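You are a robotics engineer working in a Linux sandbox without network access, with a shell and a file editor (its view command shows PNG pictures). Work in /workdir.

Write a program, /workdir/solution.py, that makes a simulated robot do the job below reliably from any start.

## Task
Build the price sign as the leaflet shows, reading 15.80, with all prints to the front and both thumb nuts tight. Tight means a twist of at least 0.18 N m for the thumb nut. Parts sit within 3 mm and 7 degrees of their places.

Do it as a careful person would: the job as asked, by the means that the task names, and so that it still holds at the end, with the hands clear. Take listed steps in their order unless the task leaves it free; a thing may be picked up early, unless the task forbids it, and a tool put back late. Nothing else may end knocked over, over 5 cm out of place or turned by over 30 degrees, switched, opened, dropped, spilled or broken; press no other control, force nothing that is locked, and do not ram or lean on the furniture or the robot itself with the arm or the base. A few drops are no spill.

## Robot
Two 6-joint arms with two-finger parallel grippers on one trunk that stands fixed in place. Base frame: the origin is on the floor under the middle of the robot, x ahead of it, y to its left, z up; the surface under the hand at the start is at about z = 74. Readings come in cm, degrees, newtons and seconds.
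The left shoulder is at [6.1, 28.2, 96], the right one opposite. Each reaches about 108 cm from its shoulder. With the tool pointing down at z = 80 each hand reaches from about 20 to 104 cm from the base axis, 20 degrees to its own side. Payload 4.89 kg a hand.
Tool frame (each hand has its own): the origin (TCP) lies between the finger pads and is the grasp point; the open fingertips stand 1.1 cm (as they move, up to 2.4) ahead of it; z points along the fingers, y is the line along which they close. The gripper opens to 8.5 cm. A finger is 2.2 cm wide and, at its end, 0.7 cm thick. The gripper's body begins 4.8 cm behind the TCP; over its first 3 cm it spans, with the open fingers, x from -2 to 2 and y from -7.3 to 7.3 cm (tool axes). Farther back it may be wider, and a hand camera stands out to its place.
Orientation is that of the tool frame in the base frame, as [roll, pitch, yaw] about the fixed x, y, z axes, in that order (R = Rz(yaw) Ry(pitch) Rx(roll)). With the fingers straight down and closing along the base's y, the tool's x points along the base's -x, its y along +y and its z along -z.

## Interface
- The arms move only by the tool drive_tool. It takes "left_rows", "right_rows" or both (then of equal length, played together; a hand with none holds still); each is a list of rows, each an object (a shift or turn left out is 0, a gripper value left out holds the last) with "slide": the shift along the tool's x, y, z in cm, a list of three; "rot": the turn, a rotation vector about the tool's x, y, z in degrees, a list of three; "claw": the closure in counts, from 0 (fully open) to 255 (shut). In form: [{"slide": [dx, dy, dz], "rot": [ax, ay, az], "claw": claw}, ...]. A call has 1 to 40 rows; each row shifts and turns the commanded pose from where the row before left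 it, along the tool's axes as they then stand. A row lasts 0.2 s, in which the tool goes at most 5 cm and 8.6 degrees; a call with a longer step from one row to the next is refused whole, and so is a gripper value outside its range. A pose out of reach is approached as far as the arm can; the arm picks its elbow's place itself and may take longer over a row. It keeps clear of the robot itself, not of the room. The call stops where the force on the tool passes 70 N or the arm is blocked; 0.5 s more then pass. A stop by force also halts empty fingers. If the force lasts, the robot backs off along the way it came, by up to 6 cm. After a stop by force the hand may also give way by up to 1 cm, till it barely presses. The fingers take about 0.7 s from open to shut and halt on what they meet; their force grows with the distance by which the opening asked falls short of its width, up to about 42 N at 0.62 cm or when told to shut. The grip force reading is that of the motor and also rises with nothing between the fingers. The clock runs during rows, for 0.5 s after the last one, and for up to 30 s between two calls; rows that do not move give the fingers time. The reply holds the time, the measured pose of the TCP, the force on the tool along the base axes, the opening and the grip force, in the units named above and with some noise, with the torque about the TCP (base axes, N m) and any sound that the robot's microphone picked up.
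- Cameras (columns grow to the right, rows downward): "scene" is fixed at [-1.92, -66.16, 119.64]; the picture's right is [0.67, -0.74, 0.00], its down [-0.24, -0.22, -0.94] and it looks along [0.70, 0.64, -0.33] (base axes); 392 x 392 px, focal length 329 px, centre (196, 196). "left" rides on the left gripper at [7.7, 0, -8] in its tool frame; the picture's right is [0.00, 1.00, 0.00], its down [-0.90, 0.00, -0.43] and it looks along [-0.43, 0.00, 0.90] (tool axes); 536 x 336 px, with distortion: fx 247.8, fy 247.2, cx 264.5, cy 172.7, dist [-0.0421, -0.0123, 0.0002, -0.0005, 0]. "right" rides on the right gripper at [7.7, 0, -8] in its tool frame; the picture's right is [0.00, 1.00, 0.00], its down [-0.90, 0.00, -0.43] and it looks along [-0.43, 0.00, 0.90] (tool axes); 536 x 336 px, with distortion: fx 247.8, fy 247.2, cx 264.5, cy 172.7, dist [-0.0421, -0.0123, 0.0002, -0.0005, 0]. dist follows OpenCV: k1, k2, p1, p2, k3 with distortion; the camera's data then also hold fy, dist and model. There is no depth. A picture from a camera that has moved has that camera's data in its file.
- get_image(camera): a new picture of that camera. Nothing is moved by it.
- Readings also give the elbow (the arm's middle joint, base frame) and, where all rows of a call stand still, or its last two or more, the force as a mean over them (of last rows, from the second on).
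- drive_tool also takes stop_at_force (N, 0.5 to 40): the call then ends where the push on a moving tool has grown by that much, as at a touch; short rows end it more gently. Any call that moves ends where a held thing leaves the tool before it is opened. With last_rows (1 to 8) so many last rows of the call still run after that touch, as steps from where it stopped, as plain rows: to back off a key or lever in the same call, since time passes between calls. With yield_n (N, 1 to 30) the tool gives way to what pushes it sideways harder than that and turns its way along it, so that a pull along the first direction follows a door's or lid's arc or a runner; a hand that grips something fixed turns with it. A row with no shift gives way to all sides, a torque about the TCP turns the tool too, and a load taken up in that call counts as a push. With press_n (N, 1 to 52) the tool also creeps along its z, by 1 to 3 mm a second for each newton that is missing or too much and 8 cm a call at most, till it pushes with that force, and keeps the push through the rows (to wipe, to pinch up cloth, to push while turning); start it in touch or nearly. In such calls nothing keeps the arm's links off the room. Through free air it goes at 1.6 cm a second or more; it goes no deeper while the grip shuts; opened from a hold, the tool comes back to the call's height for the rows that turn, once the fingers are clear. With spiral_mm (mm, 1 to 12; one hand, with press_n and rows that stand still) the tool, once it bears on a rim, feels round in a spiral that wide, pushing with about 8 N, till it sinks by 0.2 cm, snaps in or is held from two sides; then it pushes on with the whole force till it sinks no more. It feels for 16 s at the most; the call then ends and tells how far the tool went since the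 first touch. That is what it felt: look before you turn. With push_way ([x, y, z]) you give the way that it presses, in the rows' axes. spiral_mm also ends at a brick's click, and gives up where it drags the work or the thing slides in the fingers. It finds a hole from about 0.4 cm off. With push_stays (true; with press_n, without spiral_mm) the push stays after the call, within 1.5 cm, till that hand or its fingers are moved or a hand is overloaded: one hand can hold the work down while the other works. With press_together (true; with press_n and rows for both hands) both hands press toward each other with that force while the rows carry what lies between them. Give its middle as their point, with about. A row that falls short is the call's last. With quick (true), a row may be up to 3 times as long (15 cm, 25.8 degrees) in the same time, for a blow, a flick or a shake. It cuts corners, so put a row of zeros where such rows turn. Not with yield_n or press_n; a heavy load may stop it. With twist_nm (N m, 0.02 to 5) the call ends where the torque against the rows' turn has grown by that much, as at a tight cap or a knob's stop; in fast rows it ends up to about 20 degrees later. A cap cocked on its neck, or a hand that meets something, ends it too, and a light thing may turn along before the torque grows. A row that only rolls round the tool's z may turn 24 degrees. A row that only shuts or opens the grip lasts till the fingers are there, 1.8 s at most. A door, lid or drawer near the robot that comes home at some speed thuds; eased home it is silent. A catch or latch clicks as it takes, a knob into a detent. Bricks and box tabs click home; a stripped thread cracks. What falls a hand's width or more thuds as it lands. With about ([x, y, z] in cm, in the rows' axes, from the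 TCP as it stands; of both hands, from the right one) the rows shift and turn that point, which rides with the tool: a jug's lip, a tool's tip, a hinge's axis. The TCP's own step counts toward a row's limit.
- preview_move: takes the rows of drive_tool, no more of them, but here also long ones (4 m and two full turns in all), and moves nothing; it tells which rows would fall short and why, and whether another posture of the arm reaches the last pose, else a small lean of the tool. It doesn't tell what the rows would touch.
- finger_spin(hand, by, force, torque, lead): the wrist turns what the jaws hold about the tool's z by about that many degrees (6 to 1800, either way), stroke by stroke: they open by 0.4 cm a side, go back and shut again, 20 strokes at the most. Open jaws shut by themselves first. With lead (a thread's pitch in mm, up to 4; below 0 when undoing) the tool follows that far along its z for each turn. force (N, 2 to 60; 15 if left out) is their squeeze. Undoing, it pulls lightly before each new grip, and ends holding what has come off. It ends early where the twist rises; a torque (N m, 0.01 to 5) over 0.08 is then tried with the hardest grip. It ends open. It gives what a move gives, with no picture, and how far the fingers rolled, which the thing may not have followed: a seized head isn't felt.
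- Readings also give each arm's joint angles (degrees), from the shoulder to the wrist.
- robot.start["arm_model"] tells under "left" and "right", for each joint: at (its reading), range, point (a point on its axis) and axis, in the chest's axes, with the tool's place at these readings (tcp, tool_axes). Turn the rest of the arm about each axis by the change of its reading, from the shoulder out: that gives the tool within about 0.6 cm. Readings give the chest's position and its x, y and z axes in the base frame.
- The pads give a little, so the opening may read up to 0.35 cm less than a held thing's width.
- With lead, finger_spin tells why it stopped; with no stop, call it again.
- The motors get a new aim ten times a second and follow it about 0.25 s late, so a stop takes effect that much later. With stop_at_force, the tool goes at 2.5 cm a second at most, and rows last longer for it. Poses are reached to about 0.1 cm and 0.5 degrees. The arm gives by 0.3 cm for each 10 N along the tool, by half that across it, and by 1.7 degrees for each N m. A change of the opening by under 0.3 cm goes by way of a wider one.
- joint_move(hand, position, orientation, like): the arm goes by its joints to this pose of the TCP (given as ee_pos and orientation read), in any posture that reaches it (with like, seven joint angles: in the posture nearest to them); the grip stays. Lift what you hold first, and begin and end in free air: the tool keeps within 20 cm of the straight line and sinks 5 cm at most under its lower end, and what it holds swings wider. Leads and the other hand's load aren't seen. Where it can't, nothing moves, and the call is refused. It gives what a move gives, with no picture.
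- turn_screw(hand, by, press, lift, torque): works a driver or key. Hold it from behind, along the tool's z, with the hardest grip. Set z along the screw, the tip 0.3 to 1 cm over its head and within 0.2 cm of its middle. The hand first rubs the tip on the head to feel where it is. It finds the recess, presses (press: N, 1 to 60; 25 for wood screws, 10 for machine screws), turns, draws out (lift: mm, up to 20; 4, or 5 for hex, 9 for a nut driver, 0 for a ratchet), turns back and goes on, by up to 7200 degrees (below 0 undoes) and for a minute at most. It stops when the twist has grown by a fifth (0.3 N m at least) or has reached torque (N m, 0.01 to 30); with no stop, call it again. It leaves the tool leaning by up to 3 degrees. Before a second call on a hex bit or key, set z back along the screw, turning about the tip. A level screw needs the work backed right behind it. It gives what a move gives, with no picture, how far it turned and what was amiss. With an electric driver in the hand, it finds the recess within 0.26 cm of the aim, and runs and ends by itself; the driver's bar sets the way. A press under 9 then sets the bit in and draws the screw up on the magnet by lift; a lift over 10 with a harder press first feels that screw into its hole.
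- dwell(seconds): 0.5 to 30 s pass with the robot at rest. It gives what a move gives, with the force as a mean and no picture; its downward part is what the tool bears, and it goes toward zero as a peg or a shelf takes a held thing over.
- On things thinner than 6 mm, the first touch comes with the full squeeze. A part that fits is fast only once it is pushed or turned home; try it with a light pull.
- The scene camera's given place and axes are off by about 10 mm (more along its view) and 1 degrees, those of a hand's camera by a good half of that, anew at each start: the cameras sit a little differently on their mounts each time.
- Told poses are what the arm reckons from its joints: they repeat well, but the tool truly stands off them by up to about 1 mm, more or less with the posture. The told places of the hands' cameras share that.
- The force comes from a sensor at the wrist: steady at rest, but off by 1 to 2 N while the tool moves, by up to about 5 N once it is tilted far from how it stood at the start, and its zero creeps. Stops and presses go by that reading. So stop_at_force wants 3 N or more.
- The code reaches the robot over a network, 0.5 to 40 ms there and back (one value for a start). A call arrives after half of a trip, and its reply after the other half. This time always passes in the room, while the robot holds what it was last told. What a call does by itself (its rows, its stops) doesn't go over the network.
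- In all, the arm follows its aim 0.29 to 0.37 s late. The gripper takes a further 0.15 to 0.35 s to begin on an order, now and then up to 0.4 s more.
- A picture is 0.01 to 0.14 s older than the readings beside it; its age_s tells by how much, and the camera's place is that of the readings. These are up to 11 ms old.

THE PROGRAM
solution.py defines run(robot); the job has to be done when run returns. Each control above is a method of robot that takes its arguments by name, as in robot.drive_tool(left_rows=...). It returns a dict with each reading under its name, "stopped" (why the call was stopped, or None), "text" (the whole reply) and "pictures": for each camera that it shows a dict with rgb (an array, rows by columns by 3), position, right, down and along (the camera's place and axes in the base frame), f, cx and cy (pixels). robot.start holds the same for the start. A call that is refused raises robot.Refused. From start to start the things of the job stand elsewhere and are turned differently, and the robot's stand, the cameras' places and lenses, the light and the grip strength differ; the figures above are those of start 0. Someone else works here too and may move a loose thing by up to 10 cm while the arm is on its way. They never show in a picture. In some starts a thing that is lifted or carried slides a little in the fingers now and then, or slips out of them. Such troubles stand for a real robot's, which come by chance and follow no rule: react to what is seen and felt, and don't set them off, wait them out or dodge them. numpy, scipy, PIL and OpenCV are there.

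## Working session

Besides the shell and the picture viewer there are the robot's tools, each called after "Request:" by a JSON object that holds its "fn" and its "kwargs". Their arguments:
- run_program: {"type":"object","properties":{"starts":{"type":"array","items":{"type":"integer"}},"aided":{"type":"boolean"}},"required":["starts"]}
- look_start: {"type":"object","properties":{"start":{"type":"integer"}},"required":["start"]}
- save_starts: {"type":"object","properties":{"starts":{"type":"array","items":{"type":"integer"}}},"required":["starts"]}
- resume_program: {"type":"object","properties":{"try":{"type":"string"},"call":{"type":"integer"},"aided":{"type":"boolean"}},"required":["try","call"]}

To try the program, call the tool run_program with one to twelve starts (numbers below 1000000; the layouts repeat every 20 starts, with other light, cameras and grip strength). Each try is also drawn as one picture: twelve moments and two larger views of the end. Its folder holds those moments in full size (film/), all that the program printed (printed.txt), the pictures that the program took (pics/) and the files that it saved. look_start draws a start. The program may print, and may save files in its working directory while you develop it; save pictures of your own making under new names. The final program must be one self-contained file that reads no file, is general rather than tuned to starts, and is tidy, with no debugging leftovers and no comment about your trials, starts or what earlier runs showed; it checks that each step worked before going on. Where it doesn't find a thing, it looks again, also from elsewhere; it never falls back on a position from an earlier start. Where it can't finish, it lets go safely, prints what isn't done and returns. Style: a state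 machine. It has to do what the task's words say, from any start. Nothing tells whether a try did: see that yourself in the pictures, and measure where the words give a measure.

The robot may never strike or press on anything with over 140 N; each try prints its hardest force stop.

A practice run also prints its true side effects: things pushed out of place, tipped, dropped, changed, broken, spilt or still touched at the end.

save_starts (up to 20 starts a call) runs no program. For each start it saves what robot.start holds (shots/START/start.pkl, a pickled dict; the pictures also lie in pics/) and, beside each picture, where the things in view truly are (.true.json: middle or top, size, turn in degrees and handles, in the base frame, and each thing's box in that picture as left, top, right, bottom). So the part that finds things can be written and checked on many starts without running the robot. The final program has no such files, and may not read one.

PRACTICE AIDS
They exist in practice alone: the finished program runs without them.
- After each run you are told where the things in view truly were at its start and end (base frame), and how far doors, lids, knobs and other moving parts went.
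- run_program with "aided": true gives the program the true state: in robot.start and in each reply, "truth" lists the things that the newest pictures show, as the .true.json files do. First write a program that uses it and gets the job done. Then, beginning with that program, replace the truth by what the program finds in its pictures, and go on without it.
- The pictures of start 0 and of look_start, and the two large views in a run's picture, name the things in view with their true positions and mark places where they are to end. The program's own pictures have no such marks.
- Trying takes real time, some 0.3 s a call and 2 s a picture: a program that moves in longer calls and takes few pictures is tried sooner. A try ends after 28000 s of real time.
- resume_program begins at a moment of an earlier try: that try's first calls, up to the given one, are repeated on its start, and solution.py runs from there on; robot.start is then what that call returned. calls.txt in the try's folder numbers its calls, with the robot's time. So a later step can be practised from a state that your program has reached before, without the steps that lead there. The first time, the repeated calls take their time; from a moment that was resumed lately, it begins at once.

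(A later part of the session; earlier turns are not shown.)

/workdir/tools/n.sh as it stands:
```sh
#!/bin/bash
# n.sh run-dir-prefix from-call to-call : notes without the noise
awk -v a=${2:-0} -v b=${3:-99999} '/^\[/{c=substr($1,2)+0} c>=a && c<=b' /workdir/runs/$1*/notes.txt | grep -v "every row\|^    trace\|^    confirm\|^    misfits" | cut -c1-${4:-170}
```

```bash
cd /workdir && ls && wc -l src/*.py && cat build.sh final.sh
```

```text
build.sh
drops.py
final.sh
lib0.py
pics
runs
shots
solution.py
src
start0
tools
v
x1.py
x2.py
    81 src/a_geom.py
   176 src/b_vision.py
   198 src/c_fit.py
   101 src/d_parts.py
   380 src/e_arm.py
   123 src/f_map.py
   279 src/g_scene.py
   215 src/h_stray.py
   141 src/k_pinch.py
   589 src/m_job.py
   273 src/n_rescue.py
    28 src/p_end.py
   153 src/z_dev.py
  2737 total
#!/bin/bash
# build.sh [resume-state] [stop-expression] [extra file]
cd /workdir
{ cat src/[a-w]_*.py; cat src/z_dev.py; [ -n "$3" ] && cat $3
echo "RESUME = '$1'"; echo "STOP = lambda job: ${2:-False}"; echo "DUMP = ('choose', 'carry', 'insert', 'recover', 'verify', 'tighten', 'put_back', 'search', 'inventory', 'grasp', 'rescue', 'examine', 'set_down', 'hand_over', 'drag', 'offer', 'part_hands')"; } > solution.py
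python tools/lint.py solution.py; python -c "import ast;ast.parse(open('solution.py').read())"
#!/bin/bash
# final.sh: the program without the development lines -> solution.py
cd /workdir; python tools/strip.py > solution.py && python tools/lint.py solution.py x && python -c "import ast;ast.parse(open('solution.py').read())" && wc solution.py
```

```bash
cd /workdir && tools/n.sh 032_start157 195 660 170 | head -150
```

```text
[200] 290s examine 0
    merit 3 0.91
    orient [0.97 0.22 0.   0.  ]
    TRACED 210 0 at [40.4  8.8 76. ] tilt 89 True err [ 0.1  -0.04 -0.05] tilt 90
[210] 303s rescue 0
    pinch left 6.95 -0.92 lean 0.58 0.83 rest 90.0 0.0
    pinched 7.0 26.8 [ 0.4 -0.2  0.5] [-0.03  0.02  0.02  0.18  0.   -0.1 ]
[218] 320s set_down 0
    set None [0.6 0.1 1.4] [ 0.01 -0.07 -0.03  0.1   0.2   0.33]
[227] 338s examine 0
    merit 3 0.9
    orient [0.22 0.97 0.   0.  ]
    TRACED 237 0 at [41.  18.1 74.4] tilt 90 True err [ 0.01  0.05 -0.  ] tilt 90
[237] 352s rescue 0
    pinch left 6.95 -0.92 lean 0.0 0.0 rest 90.0 0.06
    pinched 7.0 26.6 [0.  0.2 0.4] [-0.03  0.05 -0.01  0.   -0.2  -0.13]
[245] 371s set_down 0
    set None [-0.6  0.   0.5] [ 0.04 -0.05 -0.02  0.   -0.2  -0.2 ]
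[255] 389s examine 0
    merit 3 0.92
    orient [0.22 0.97 0.   0.  ]
    TRACED 265 0 at [41.  18.1 74.4] tilt 90 True err [ 0.11 -0.05 -0.  ] tilt 90
[265] 403s rescue 0
    pinch left 6.95 -0.92 lean 0.0 0.0 rest 90.0 0.06
    pinched 7.0 26.6 [0.1 0.3 0.3] [ 0.01  0.01 -0.04  0.2   0.    0.14]
[273] 424s set_down 0
    set None [ 0.4 -0.1  0.5] [ 0.   -0.05  0.02  0.2  -0.2   0.  ]
[282] 441s examine 0
    merit 3 0.9
    orient [0.96 0.22 0.   0.  ]
    TRACED 292 0 at [41.  18.  74.4] tilt 90 True err [ 0.01  0.01 -0.  ] tilt 90
[292] 451s rescue 0
    pinch left 3.36 -0.95 lean 0.0 0.0 rest 90.0 0.06
    pinched 0.0 18.2 [0.3 0.8 2.1] [-0.01  0.03 -0.05 -0.    0.    0.2 ]
    SETBACK rescue the fingers did not close on the 0
[298] 469s withdraw 0
[300] 474s choose 0
[300] 474s recover 0
    leads [39.59 26.62 74.4   0.93] [39.59 26.62 74.4   0.93]
[308] 483s examine 0
    merit 3 0.91
    orient [0.96 0.22 0.   0.  ]
    TRACED 318 0 at [39.6 26.6 74.4] tilt 90 True err [ 0.04  0.03 -0.  ] tilt 90
[318] 496s rescue 0
    pinch left 6.95 -0.92 lean 0.0 0.0 rest 90.0 0.06
    pinched 7.0 26.9 [-0.3  0.2  0.7] [-0.06  0.02  0.02  0.1  -0.1  -0.01]
[326] 512s set_down 0
    set None [-0.2  0.5  0.4] [ 0.02 -0.04  0.01 -0.1   0.1  -0.  ]
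[335] 531s examine 0
    merit 3 0.96
    orient [0.97 0.23 0.   0.  ]
    TRACED 345 0 at [41.1 21.1 74.4] tilt 90 True err [ 0.04 -0.07 -0.  ] tilt 90
[345] 543s rescue 0
    pinch left 6.95 -0.92 lean 0.0 0.0 rest 90.0 0.06
    pinched 7.0 26.5 [0.1 0.4 0.4] [-0.03  0.02  0.01  0.1   0.1   0.18]
[368] 607s set_down 0
    set None [0.3 0.6 0.7] [ 0.04 -0.05  0.1  -0.2  -0.2   0.1 ]
[378] 625s examine 0
    merit 3 0.97
    orient [0.22 0.96 0.   0.  ]
    TRACED 388 0 at [40.9 21.1 74.4] tilt 90 True err [ 0.05  0.02 -0.  ] tilt 90
[388] 638s rescue 0
    pinch left 6.95 -0.92 lean 0.0 0.0 rest 90.0 0.06
    pinched 7.0 26.5 [-0.3  0.5  0.6] [ 0.01  0.05  0.04  0.1  -0.1   0.24]
[412] 705s set_down 0
    set None [-0.3  0.9  0.1] [ 0.01 -0.02 -0.02  0.1   0.2   0.1 ]
[421] 721s examine 0
    merit 3 0.97
    orient [0.96 0.22 0.   0.  ]
    TRACED 431 0 at [41.  21.  74.4] tilt 90 True err [ 0.09 -0.01 -0.  ] tilt 90
[431] 732s rescue 0
    pinch left 3.36 -0.95 lean 0.0 0.0 rest 90.0 0.06
    pinched 3.4 27.1 [0.1 0.6 1.5] [-0.02  0.06 -0.01  0.1   0.    0.13]
[454] 794s set_down 0
    set None [-0.2  0.5  0.3] [ 0.06 -0.08 -0.03 -0.   -0.2   0.1 ]
[464] 812s examine 0
    merit 3 0.96
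    orient [0.97 0.23 0.   0.  ]
    TRACED 474 0 at [41.1 21.  74.4] tilt 90 True err [ 0.04  0.01 -0.  ] tilt 90
[474] 823s rescue 0
    pinch left 3.36 -0.95 lean 0.0 0.0 rest 90.0 0.06
    pinched 3.4 26.9 [-0.7  1.   0.7] [-0.01 -0.02  0.01 -0.2   0.1   0.05]
[497] 887s set_down 0
    set stopped in row 15 (l [-0.1  1.1  1.8] [ 0.03 -0.25  0.01 -0.    0.    0.1 ]
[506] 904s examine 0
    merit 3 0.96
    orient [0.22 0.96 0.   0.  ]
    TRACED 516 0 at [41.  21.  74.4] tilt 90 True err [ 0.08 -0.03 -0.  ] tilt 90
[516] 920s rescue 0
    pinch left 3.36 -1.04 lean 0.0 0.0 rest 90.0 0.06
    pinched 3.4 26.8 [-0.4  0.8  0.3] [ 0.02 -0.02 -0.02 -0.1   0.   -0.02]
[540] 978s set_down 0
    set None [-0.2  0.4  0.1] [-0.04 -0.05 -0.02 -0.   -0.1   0.  ]
[549] 995s examine 0
    merit 3 0.96
    orient [0.24 0.96 0.   0.  ]
    TRACED 559 0 at [41.  21.  74.4] tilt 90 True err [ 0.04 -0.09 -0.  ] tilt 90
[559] 1007s rescue 0
    pinch left 3.36 -1.04 lean 0.0 0.0 rest 90.0 0.05
    pinched 3.4 26.6 [-0.2  0.5  0.4] [-0.01  0.04 -0.02 -0.2   0.1  -0.07]
[583] 1062s set_down 0
    set None [0.  0.2 0.4] [-0.02 -0.06 -0.02  0.1  -0.2  -0.2 ]
[592] 1079s examine 0
    merit 3 0.97
    orient [0.96 0.21 0.   0.  ]
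    TRACED 602 0 at [41.  20.9 74.4] tilt 90 True err [ 0.02 -0.02 -0.  ] tilt 90
[602] 1091s rescue 0
    pinch left 3.36 -1.04 lean 0.0 0.0 rest 90.0 0.06
    pinched 3.4 26.8 [0.2 0.4 0.5] [-0.    0.06  0.02 -0.2  -0.1  -0.03]
[625] 1145s set_down 0
    set None [0.  0.6 0.3] [-0.03 -0.07  0.07  0.1  -0.    0.2 ]
[634] 1162s examine 0
    merit 3 0.97
    orient [0.96 0.21 0.   0.  ]
    TRACED 644 0 at [40.9 21.  74.4] tilt 90 True err [ 0.07 -0.05 -0.  ] tilt 90
[644] 1178s rescue 0
[644] 1178s give_up 0
[646] 1184s finish 0
```

```bash
cd /workdir && cat src/k_pinch.py src/n_rescue.py
```

```text
# ---------------------------------------------------------------- taking up a part as it lies
# A part is righted in steps, from one rest on the table to the next. A rest is given as a turn from upright;
# from the slanting ones the part tips on by itself.

RESTS = {'tile': (('y', 90), ('x', 90)), 'post': (('x', 90), ('y', 90)), 'nut': (('x', 58), ('x', 90), ('x', 180)),
         'bar': (('x', 42), ('x', 90)), 'rail': (('x', 45), ('x', 90), ('x', 135))}
PINCH_DEPTHS = np.r_[-6, -4.5, -3, -2, -1.5, np.arange(-1, 0.8, 0.07), 0.9, 1.2, 1.6]
PINCH_GAP = 0.9
MOST_LEAN = 63


def finger_balls(opening):
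    """The hand as balls, with the very corners of its fingers."""
    tip, y = finger_tip(opening), opening / 2
    corners = [(x, y + out, tip, 0) for x in (-1.1, 0, 1.1) for out in (0, 0.7)]
    corners += [(x, y + 1.35, tip - 0.85, 0) for x in (-0.7, 0.7)]
    return np.vstack([hand_balls(opening), corners, np.multiply(corners, (1, -1, 1, 1))])


def lowest_point(solids, pose):
    """The height of the lowest point of a part."""
    heights = []
    for s in solids:
        T = pose @ s.pose
        across = np.hypot(*T[2, :2]) * s.half[0] if s.is_round else np.abs(T[2, :2]) @ s.half[:2]
        heights.append(T[2, 3] - across - abs(T[2, 2]) * s.half[2])
    return min(heights)


def pinch_boxes(part):
    """The boxes across which a part can be pinched, each with the axis along which the fingers close."""
    body = part.solids[0]
    if part.kind == 'nut':
        up = inv(part.pose)[:3, 2]
        first = np.degrees(np.arctan2(up[1], up[0])) + 90
        return [(Solid('black', body.pose @ turn('z', first + more), (1.28, 0.2, 0.46)), 0)
                for more in (range(0, 180, 30) if abs(up[2]) > 0.95 else (0,))]
    boxes = [(body, k) for k in range(3) if body.half[k] < 3.7 and (k < 2 or part.kind not in ('star', 'post'))]
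    if part.kind == 'star':
        boxes += [(Solid('red', shift(z=5.2) @ turn('y', angle), (3.43, 0.19, 0.95)), 0) for angle in (-15, 15)]
        boxes += [(Solid('red', shift(z=5.2), (2.4, 0.19, 3.0)), 1)]
    return boxes


def rests(part, solid):
    """The poses on the table that are no farther from upright than the part is now."""
    turns = [frame(rot=part.pose[:3, :3])]
    if part.kind in RESTS:
        turns = [turn(axis, sign * angle) @ frame(rot=solid.pose[:3, :3].T) for axis, angle in RESTS[part.kind]
                 for sign in (-1, 1) if angle < max(90, tilt_of(part.pose)) + 20] + [np.eye(4)]
    return [shift(z=TABLE_HEIGHT - lowest_point(part.solids, T)) @ T for T in turns]


class Pinch:
    """A way to take a part as it lies: the tool's pose in the part's frame, the width between the fingers, and
    the rest to which it can be brought. It is let go short of that by drop, where the hand can't go lower."""

    def __init__(self, hold, width, rest, drop, merit):
        self.hold, self.width, self.rest, self.drop, self.merit = hold, width, rest, drop, merit
        self.opening = min(width + PINCH_GAP, 8.5)


def approaches(part, solid, k):
    """Poses of the tool that close along the box's axis k, with the fingertips at a spot of its side."""
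    T = part.pose @ solid.pose
    across = T[:3, k]
    if abs(across[2]) > 0.75:
        return
    down = (across * across[2] - (0, 0, 1)) / np.hypot(*across[:2])
    level = frame(rot=np.column_stack([np.cross(across, down), across, down]))
    long, short = sorted({0, 1, 2} - {k}, key=lambda n: -solid.half[n])
    span = max(0.0, solid.half[long] - 1.1)
    ledge = max(0.0, solid.half[short] - 2.0) * np.sign(T[2, short]) * T[:3, short]
    spots = [offset * T[:3, long] for offset in np.linspace(-span, span, 1 + 2 * min(4, int(span + 0.5)))]
    if part.kind == 'nut':
        spots = [offset * level[:3, 0] for offset in (-0.9, -0.45, 0, 0.45, 0.9)]
    for spot, flip, pitch in product(spots, (0, 180), range(-60, 61, 15)):
        yield frame(T[:3, 3] + ledge + spot) @ level @ turn('z', flip) @ turn('y', pitch) @ \
            shift(z=-finger_tip(2 * solid.half[k]))


def pinches(part, others):
    """The ways in which the fingers can get round the part between the other things, best first."""
    near = [b for b in pieces(others) if Obstacles([b], 0).clearance(body_balls(part)) < 22]
    things, table = Obstacles(near, TABLE_HEIGHT), Obstacles([], TABLE_HEIGHT)
    centre, found = np.mean(bounds(part.solids), 0), []
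    for solid, k in pinch_boxes(part):
        with_part = Obstacles(near + pieces([Body([solid], part.pose) if part.kind == 'nut' else part]), TABLE_HEIGHT)
        width, goals = 2 * solid.half[k], rests(part, solid)
        ticks = [np.arange(0.05 - h, h, 0.1) if n != k else [0] for n, h in enumerate(solid.half)]
        side = apply(solid.pose, np.stack(np.meshgrid(*ticks), -1).reshape(-1, 3))
        shut, wide = finger_balls(width), finger_balls(min(width + PINCH_GAP, 8.5))
        for tool in approaches(part, solid, k):
            tools = tool @ step_frames(np.outer(PINCH_DEPTHS, np.eye(6)[2]))
            rooms = np.minimum.accumulate(with_part.clearances(tools, wide))
            free = np.cumprod((rooms > 0.08) & (things.clearances(tools, shut) > 0.04)).sum()
            holds = inv(part.pose) @ tools[:free]
            for rest in goals if free and lean_of(tool) < MOST_LEAN else ():
                drops = np.maximum(0.12 - table.clearances(rest @ holds, np.vstack([shut, wide])), 0)
                slanting = abs(wrap(tilt_of(rest), 90)) > 10 or part.kind not in RESTS
                usable = np.flatnonzero(drops <= (2.5 if slanting else 0.3 * (tilt_of(rest) > 1)))
                if lean_of(rest @ holds[0]) > MOST_LEAN or not len(usable):
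                    continue
                n = usable[-1]
                x, _, z = apply(inv(holds[n]), side).T
                touching = side[(np.abs(x) < 1.1) & (np.abs(z - finger_tip(width) + 1.85) < 1.85)]
                if len(touching) > 15:
                    firmness = min(len(touching), 80) / 80 - 0.04 * np.linalg.norm(touching.mean(0) - centre)
                    strain = 0.004 * (lean_of(tool) + lean_of(rest @ holds[n])) + 0.2 * drops[n] + 0.03 * width
                    merit = firmness + min(rooms[n], 0.3) - strain - tilt_of(rest) / 45
                    found.append(Pinch(holds[n], width, rest, drops[n], merit))
    return sorted(found, key=lambda pinch: -pinch.merit)


def leaves_room(part, pinch):
    """Whether a second hand could take the part by its top while it is pinched."""
    hand = Obstacles(pieces([Body(hand_solids(pinch.opening), pinch.hold)]), -99)
    tools = np.array([planar(0, 0, part.height, yaw) @ DOWN for yaw in (0, 180)])
    return hand.clearances(tools, hand_balls(2.0)).max() > 0.5


def drags(part, others):
    """The poses in which shut fingers can press on the part, each with a shift that gives it more room; best first."""
    points, areas, _ = skin(part.solids, 260)
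    level = areas @ part.pose[2, :3] > 0.6 * np.linalg.norm(areas, axis=1)
    points, balls, found = apply(part.pose, points), finger_balls(0.0), []
    spots = sorted(points[level], key=lambda spot: np.linalg.norm(spot - part.middle))
    for angle, length in product(np.radians(range(0, 360, 30)), (6, 12)):
        ways = step_frames(np.outer(np.linspace(0, length, 9), [np.cos(angle), np.sin(angle), 0, 0, 0, 0]))
        rooms = others.distances(points + (0, 0, 0.3) + ways[1:, None, :3, 3])
        outward = np.linalg.norm(apply(ways[-1], part.middle)[:2] - (55, 0))
        gain = np.minimum(rooms[-1], 3).mean() + 5 * min(rooms.min(), 0) - 0.01 * (outward + length)
        for spot, yaw in product(spots[::max(1, len(spots) // 8)], range(0, 360, 45)):
            tool = planar(*spot, yaw) @ DOWN @ shift(z=-finger_tip(0.0))
            room = others.clearances(ways @ tool, balls).min()
            if room > 0.05:
                merit = gain + min(room, 0.3) - 0.1 * np.linalg.norm(spot - part.middle) - 0.001 * abs(wrap(yaw))
                found.append((merit, tool, ways[-1]))
    return [option[1:] for option in sorted(found, key=lambda option: -option[0])]

    # ------------------------------------------------------------ states: a part that has fallen

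    def recover(self):
        """Look from high up for a part that has slipped out or is not where it should be."""
        scene, arm, part, how = self.scene, self.arm, self.part, self.how
        if arm.load is not None:
            part.pose, arm.load = arm.pose @ arm.load.pose, None
        if part in scene.things:
            scene.things.remove(part)
        part.carrier, part.astray, self.pinch, self.grip = None, True, None, None
        self.floor = TABLE_HEIGHT + max(12, how.seat + how.entry + part.height + 2)
        arm.slide(shift(z=np.clip(self.floor + 4 - arm.aim[2, 3], 0.5, 10)) @ arm.aim, 1.5, stop_at_force=30)
        arm.open(8.5)
        near = part.middle
        searches = [self.wide_views(near)]
        if self.false_leads:
            self.look_over()
            searches.append(self.overview)
        leads = [lead for views in searches if views for lead in Silhouette(part, views, scene).candidates(near)]
        note('leads', *[np.r_[spot, merit] for spot, merit in leads])

        def promise(lead):
            spot, merit = lead
            followed = sum(np.linalg.norm(spot - old) < 4 for old in self.false_leads)
            return merit - 0.005 * np.linalg.norm(spot[:2] - near[:2]) - 0.15 * followed

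        self.leads = [spot for spot, _ in sorted(leads, key=promise, reverse=True)[:2]] + [near]
        return 'examine'

    def examine(self):
        """Follow the next lead, and measure from close by how the part lies."""
        scene, part = self.scene, self.part
        if not self.leads:
            raise Trouble(f'the {part.name} was not found')
        spot, size = self.leads.pop(0), np.ptp(bounds(part.solids), axis=0).max()
        if abs(spot[1]) > 14:
            self.use(self.arms['left' if spot[1] > 0 else 'right'])
        self.floor = max(TABLE_HEIGHT + 10, spot[2] + min(size / 2, spot[2] - TABLE_HEIGHT) + 3)
        self.arm.open(8.5)
        distances = max(20, 1.2 * size) + np.array([0, 4, 9, 15])
        views = [self.peek(spot, yaw, distances, (0, 12), (0, 25, -25, 50, -50)) for yaw in (-100, 0, 100)]
        views = [v for v in views if v is not None]
        pose, merit = Silhouette(part, views, scene).trace(spot) if len(views) > 1 else (None, 0.0)
        note('merit', len(views), merit)
        if merit < LEAST_MERIT - 0.01 * len(self.false_leads):
            self.false_leads.append(spot)
            return 'examine'
        part.pose = pose
        if part.kind == 'bar' and tilt_of(pose) > 90:
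            part.pose = pose @ shift(z=1.4) @ turn('x', 180)
        if part.kind == 'post' and tilt_of(pose) < 10:
            part.pose = pose @ turn('z', groove_turn(views, part) or 0)
        oriented = part.kind not in PRINTED or orient(part, views)
        if not oriented and abs(pose[2, 1]) < 0.8:
            fronts = [self.peek(part.middle, heading(pose) + more, distances + 4, (-22, -12, 0), (0, 20, -20, 40, -40))
                      for more in (90, -90)]
            oriented = orient(part, [v for v in fronts if v is not None])
        scene.things.append(part)
        self.floor, self.side_view, self.oriented = TABLE_HEIGHT, views[len(views) // 2], oriented
        traced(self, oriented)
        if part.kind == 'nut' and tilt_of(pose) < 10 and self.near_seat(0.4):
            part.pose, part.carrier, part.astray = self.seat(0), self.base, False
            return 'choose'
        if oriented and tilt_of(part.pose) < 4 and len(self.failed_grips) < 4:
            part.pose = planar(*part.pose[:3, 3], yaw_of(part.pose))
            arm = self.best_arm()
            if self.grips(arm)[0].room > 0.3:
                self.use(arm)
                return 'approach'
        return 'rescue'

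    def fits_sign(self, arm, pinch):
        """Whether the arm can put the board or the star in its place while it holds it that way."""
        tool = self.seat(0) @ pinch.hold
        if self.part.kind in RESTS or not self.oriented or pinch.width > 1 or lean_of(tool) > 50:
            return False
        there = arm.reach(tool)
        if there is None or arm.reach(shift(z=self.how.hover + 2) @ tool) is None:
            return False
        return arm.room([tool], self.obstacles(arm, self.part), there[0], opening=pinch.opening)[0] > 0.5

    def ranked_pinches(self):
        """The pinches of the part, each with an arm, best first."""
        part, options = self.part, []
        others = [t for t in self.scene.things if t is not part] + self.scene.walls()
        for pinch, arm in product(pinches(part, others)[:200], self.arms.values()):
            tool = part.pose @ pinch.hold
            tried = sum(gap(tool, old)[0] < 1.5 and gap(tool, old)[1] < 40 for old in self.pinched)
            across = max(0.0, -np.sign(HOMES[arm.side][1, 3]) * tool[1, 3])
            worth = pinch.merit - 0.4 * tried - 0.01 * across + 0.05 * (arm is self.arm)
            if part.kind not in RESTS:
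                worth += 1.2 if self.fits_sign(arm, pinch) else 1.0 * leaves_room(part, pinch)
            options.append((worth, pinch, arm))
        return [option[1:] for option in sorted(options, key=lambda option: -option[0])]

    def reach_pinch(self):
        """Bring a hand to just short of the best pinch that it has a free way to; gives that pinch, or None."""
        scene, part = self.scene, self.part
        fine = Obstacles(pieces([t for t in scene.things if t is not part]) + scene.walls(), TABLE_HEIGHT)
        tries = {arm: 0 for arm in self.arms.values()}
        for pinch, arm in self.ranked_pinches():
            tool = part.pose @ pinch.hold
            there, start, lifted = arm.reach(tool), tool @ shift(z=-6), shift(z=6) @ tool
            if there is None or tries[arm] > 12 or arm.reach(lifted) is None or \
                    arm.room([tool, start], fine, there[0], opening=pinch.opening)[0] < -0.05:
                continue
            tries[arm] += 1
            self.use(arm)
            arm.open(pinch.opening)
            path = arm.route(start, self.obstacles(arm), (tool, lifted))
            if path is not None:
                self.pinched.append(tool)
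                arm.insist(arm.follow(path))
                return pinch
        return None

    def rescue(self):
        """Pinch the part as it lies, and lift it."""
        part = self.part
        if len(self.pinched) >= MOST_PINCHES:
            return 'give_up'
        pinch = self.reach_pinch()
        if pinch is None:
            return 'drag'
        arm, tool = self.arm, part.pose @ pinch.hold
        direct = self.fits_sign(arm, pinch)
        note('pinch', arm.side, pinch.width, pinch.merit, 'lean', lean_of(tool), lean_of(pinch.rest @ pinch.hold), 'rest', tilt_of(pinch.rest), pinch.drop)
        arm.insist(arm.slide(tool @ shift(z=-2), 1.0, stop_at_force=8))
        arm.settle(tool @ shift(z=-2), within=0.06)
        if not arm.feel(arm.aim @ shift(z=2)):
            arm.insist(gap(arm.pose, tool)[0] < 0.5)
            arm.back_off(finger_tip(pinch.width) - finger_tip(pinch.opening) + 0.03)
        arm.shut()
        note('pinched', arm.opening, arm.squeeze, arm.force, brief(inv(tool) @ arm.pose))
        if abs(arm.opening - pinch.width) > 0.4 + 0.05 * pinch.width:
            raise Trouble(f'the fingers did not close on the {part.name}')
        self.scene.things.remove(part)
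        self.pinch, arm.held_width = pinch, pinch.width
        arm.load = Body(part.solids, frame((inv(arm.pose) @ part.pose)[:3, 3], pinch.hold[:3, :3].T))
        arm.load.pose[1, 3] = inv(pinch.hold)[1, 3]
        arm.insist(arm.slide(shift(z=5) @ arm.aim, 0.5, stop_at_force=15))
        look(self, 'lifted')
        if direct:
            self.pinch, self.grip, part.astray = None, Grip(arm, 0, 0, 0, 0), False
            return 'carry'
        self.offers = 0
        return 'set_down' if part.kind in RESTS or not leaves_room(part, pinch) else 'offer'

    def set_down(self):
        """Bring the pinched part to its rest at a free place."""
        scene, part, arm, pinch = self.scene, self.part, self.arm, self.pinch
        obstacles = self.obstacles(arm)
        for place in scene.free_places(part, pinch.rest, arm.pose @ arm.load.pose):
            goal = self.over(place, pinch.drop)
            there, clear = arm.reach(goal), goal @ shift(z=-6)
            if there is not None and arm.room([shift(z=2.5) @ goal], obstacles, there[0])[0] > 0.3:
                path = arm.route(shift(z=4.5) @ goal, obstacles, (goal, clear, shift(z=8) @ clear))
                if path is not None:
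                    break
        else:
            raise Trouble(f'the {arm.side} arm has no free way to a free place')
        arm.insist(arm.follow(path))
        if arm.slide(shift(z=1.5) @ goal, 0.5, stop_at_force=8):
            arm.settle(shift(z=1.5) @ goal, within=0.2)
            arm.feel(shift(z=-1.5 - 0.6 * (pinch.drop == 0)) @ arm.aim, 5.0)
        note('set', str(arm.stopped)[:20], arm.force, brief(inv(place) @ arm.pose @ arm.load.pose))
        look(self, 'set')
        self.let_go(place, None)
        self.stand_up()
        scene.things.remove(part)
        self.pinch, self.leads, self.failed_grips = None, [part.middle], []
        return 'examine'

    def drag(self):
        """Press a fingertip on a part that the fingers can't get round, and draw it to where there is more room."""
        scene, part = self.scene, self.part
        others = Obstacles(pieces([t for t in scene.things if t is not part]) + scene.walls(), TABLE_HEIGHT)
        for (tool, way), arm in product(drags(part, others)[:40], (self.arm, self.other(self.arm))):
            if arm.reach(tool) is not None and arm.reach(way @ tool) is not None:
                self.use(arm)
                arm.shut()
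                path = arm.route(shift(z=6) @ tool, self.obstacles(arm), (tool, way @ tool))
                if path is not None:
                    break
        else:
            raise Trouble(f'no hand has a free way to the {part.name}')
        self.pinched.append(tool)
        note('drag', arm.side, brief(tool), way[:2, 3])
        arm.insist(arm.follow(path))
        if arm.slide(shift(z=1.0) @ tool, 0.5, stop_at_force=8) and not arm.feel(shift(z=-0.5) @ tool, 4.0):
            arm.drive(rows_through(arm.aim, line(arm.aim, way @ arm.aim, 0.4))[0], press_n=5, yield_n=10)
            arm.aim = arm.pose
            part.pose = way @ part.pose
        self.stand_up()
        scene.things.remove(part)
        self.leads = [part.middle]
        return 'examine'

    # ------------------------------------------------------------ states: from one hand to the other

    def offer(self):
        """Hold the board or the star, which can't stand by itself, upright in the air for the other hand."""
        scene, part, arm = self.scene, self.part, self.arm
        taker, options = self.other(arm), []
        for (x, y), yaw in product(MEETING_SPOTS, range(0, 360, 15)):
            place = planar(x, y, MEETING_HEIGHT, yaw)
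            joints = arm.posture(self.over(place, 0))
            if joints is not None and taker.reach(planar(x, y, MEETING_HEIGHT + 16, 0) @ DOWN) is not None:
                strain = abs(joints[4] - 90) + 0.5 * abs(joints[2] - 105) + 0.1 * abs(joints[5] - arm.joints[5])
                options.append((strain + 0.3 * max(0, abs(joints[3] - 90) - 60), place))
        arm.slide(shift(z=max(0.0, MEETING_HEIGHT - arm.aim[2, 3])) @ arm.aim, 2.0, stop_at_force=15)
        for _, place in sorted(options, key=lambda option: option[0])[:15]:
            goal = self.over(place, 0)
            path = arm.route(goal, self.obstacles(arm), [goal @ shift(z=-8)])
            if path is not None:
                break
        else:
            raise Trouble(f'the {arm.side} arm has no free way to the other hand')
        note('offer', brief(place), lean_of(goal))
        arm.insist(arm.follow(path))
        arm.settle(goal, within=0.2)
        scene.things.append(part)
        scene.hand = pieces([Body(hand_solids(arm.opening), arm.pose)])
        self.giver, self.arm = arm, taker
        return 'hand_over'

    def hand_over(self):
        """See with the free hand's camera how the other hand holds the part; take it if it is upright."""
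        scene, part, giver = self.scene, self.part, self.giver
        giver.read(self.robot.dwell(seconds=0.5))
        part.pose, self.offers = giver.pose @ giver.load.pose, self.offers + 1
        if giver.lost_load or self.offers > MOST_OFFERS:
            self.end_offer()
            return 'recover' if giver.lost_load else 'set_down'
        self.arm.open(8.5)
        far = heading(part.pose) + (90 if part.pose[:3, 1] @ giver.pose[:3, 2] < 0 else -90)
        views = [self.peek(part.middle, far + more, (22, 26, 30), (-22, -12, 0), (0, 15, -15)) for more in (-40, 40, 0)]
        views = [v for v in views if v is not None]
        share, miss = scene.measure(part, views, HELD_STEPS, spread(0.5, 0.3, 0.3, 4, 2, 3))
        note('offered', len(views), share, brief(miss))
        if share < 0.35:
            raise Trouble(f'the {part.name} was not seen in the {giver.side} hand')
        part.pose = part.pose @ miss
        self.oriented = self.oriented or orient(part, views)
        giver.load.pose = inv(giver.pose) @ part.pose
        traced(self, self.oriented)
        if not self.oriented:
            raise Trouble(f'the print of the {part.name} was not seen')
        if tilt_of(part.pose) > 3:
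            self.end_offer()
            return 'offer'
        part.pose, self.side_view = planar(*part.pose[:3, 3], yaw_of(part.pose)), views[-1]
        return 'approach'

    def end_offer(self):
        """Go on with the hand that holds the part."""
        self.use(self.giver)
        self.scene.things.remove(self.part)
        self.giver, self.scene.hand = None, []

    def part_hands(self):
        """Both hands hold the part: the first lets go and leaves."""
        arm, giver = self.arm, self.giver
        giver.load = None
        giver.open(self.pinch.opening)
        giver.slide(giver.aim @ shift(z=-7), 1.0, stop_at_force=30)
        arm.slide(shift(z=4) @ arm.aim, 1.0, stop_at_force=12)
        self.scene.hand = pieces([Body(hand_solids(arm.opening), arm.pose),
                                  Body(arm.load.solids, arm.pose @ arm.load.pose)])
        self.go_home(giver)
        self.giver, self.pinch, self.scene.hand = None, None, []
        return 'carry'
```

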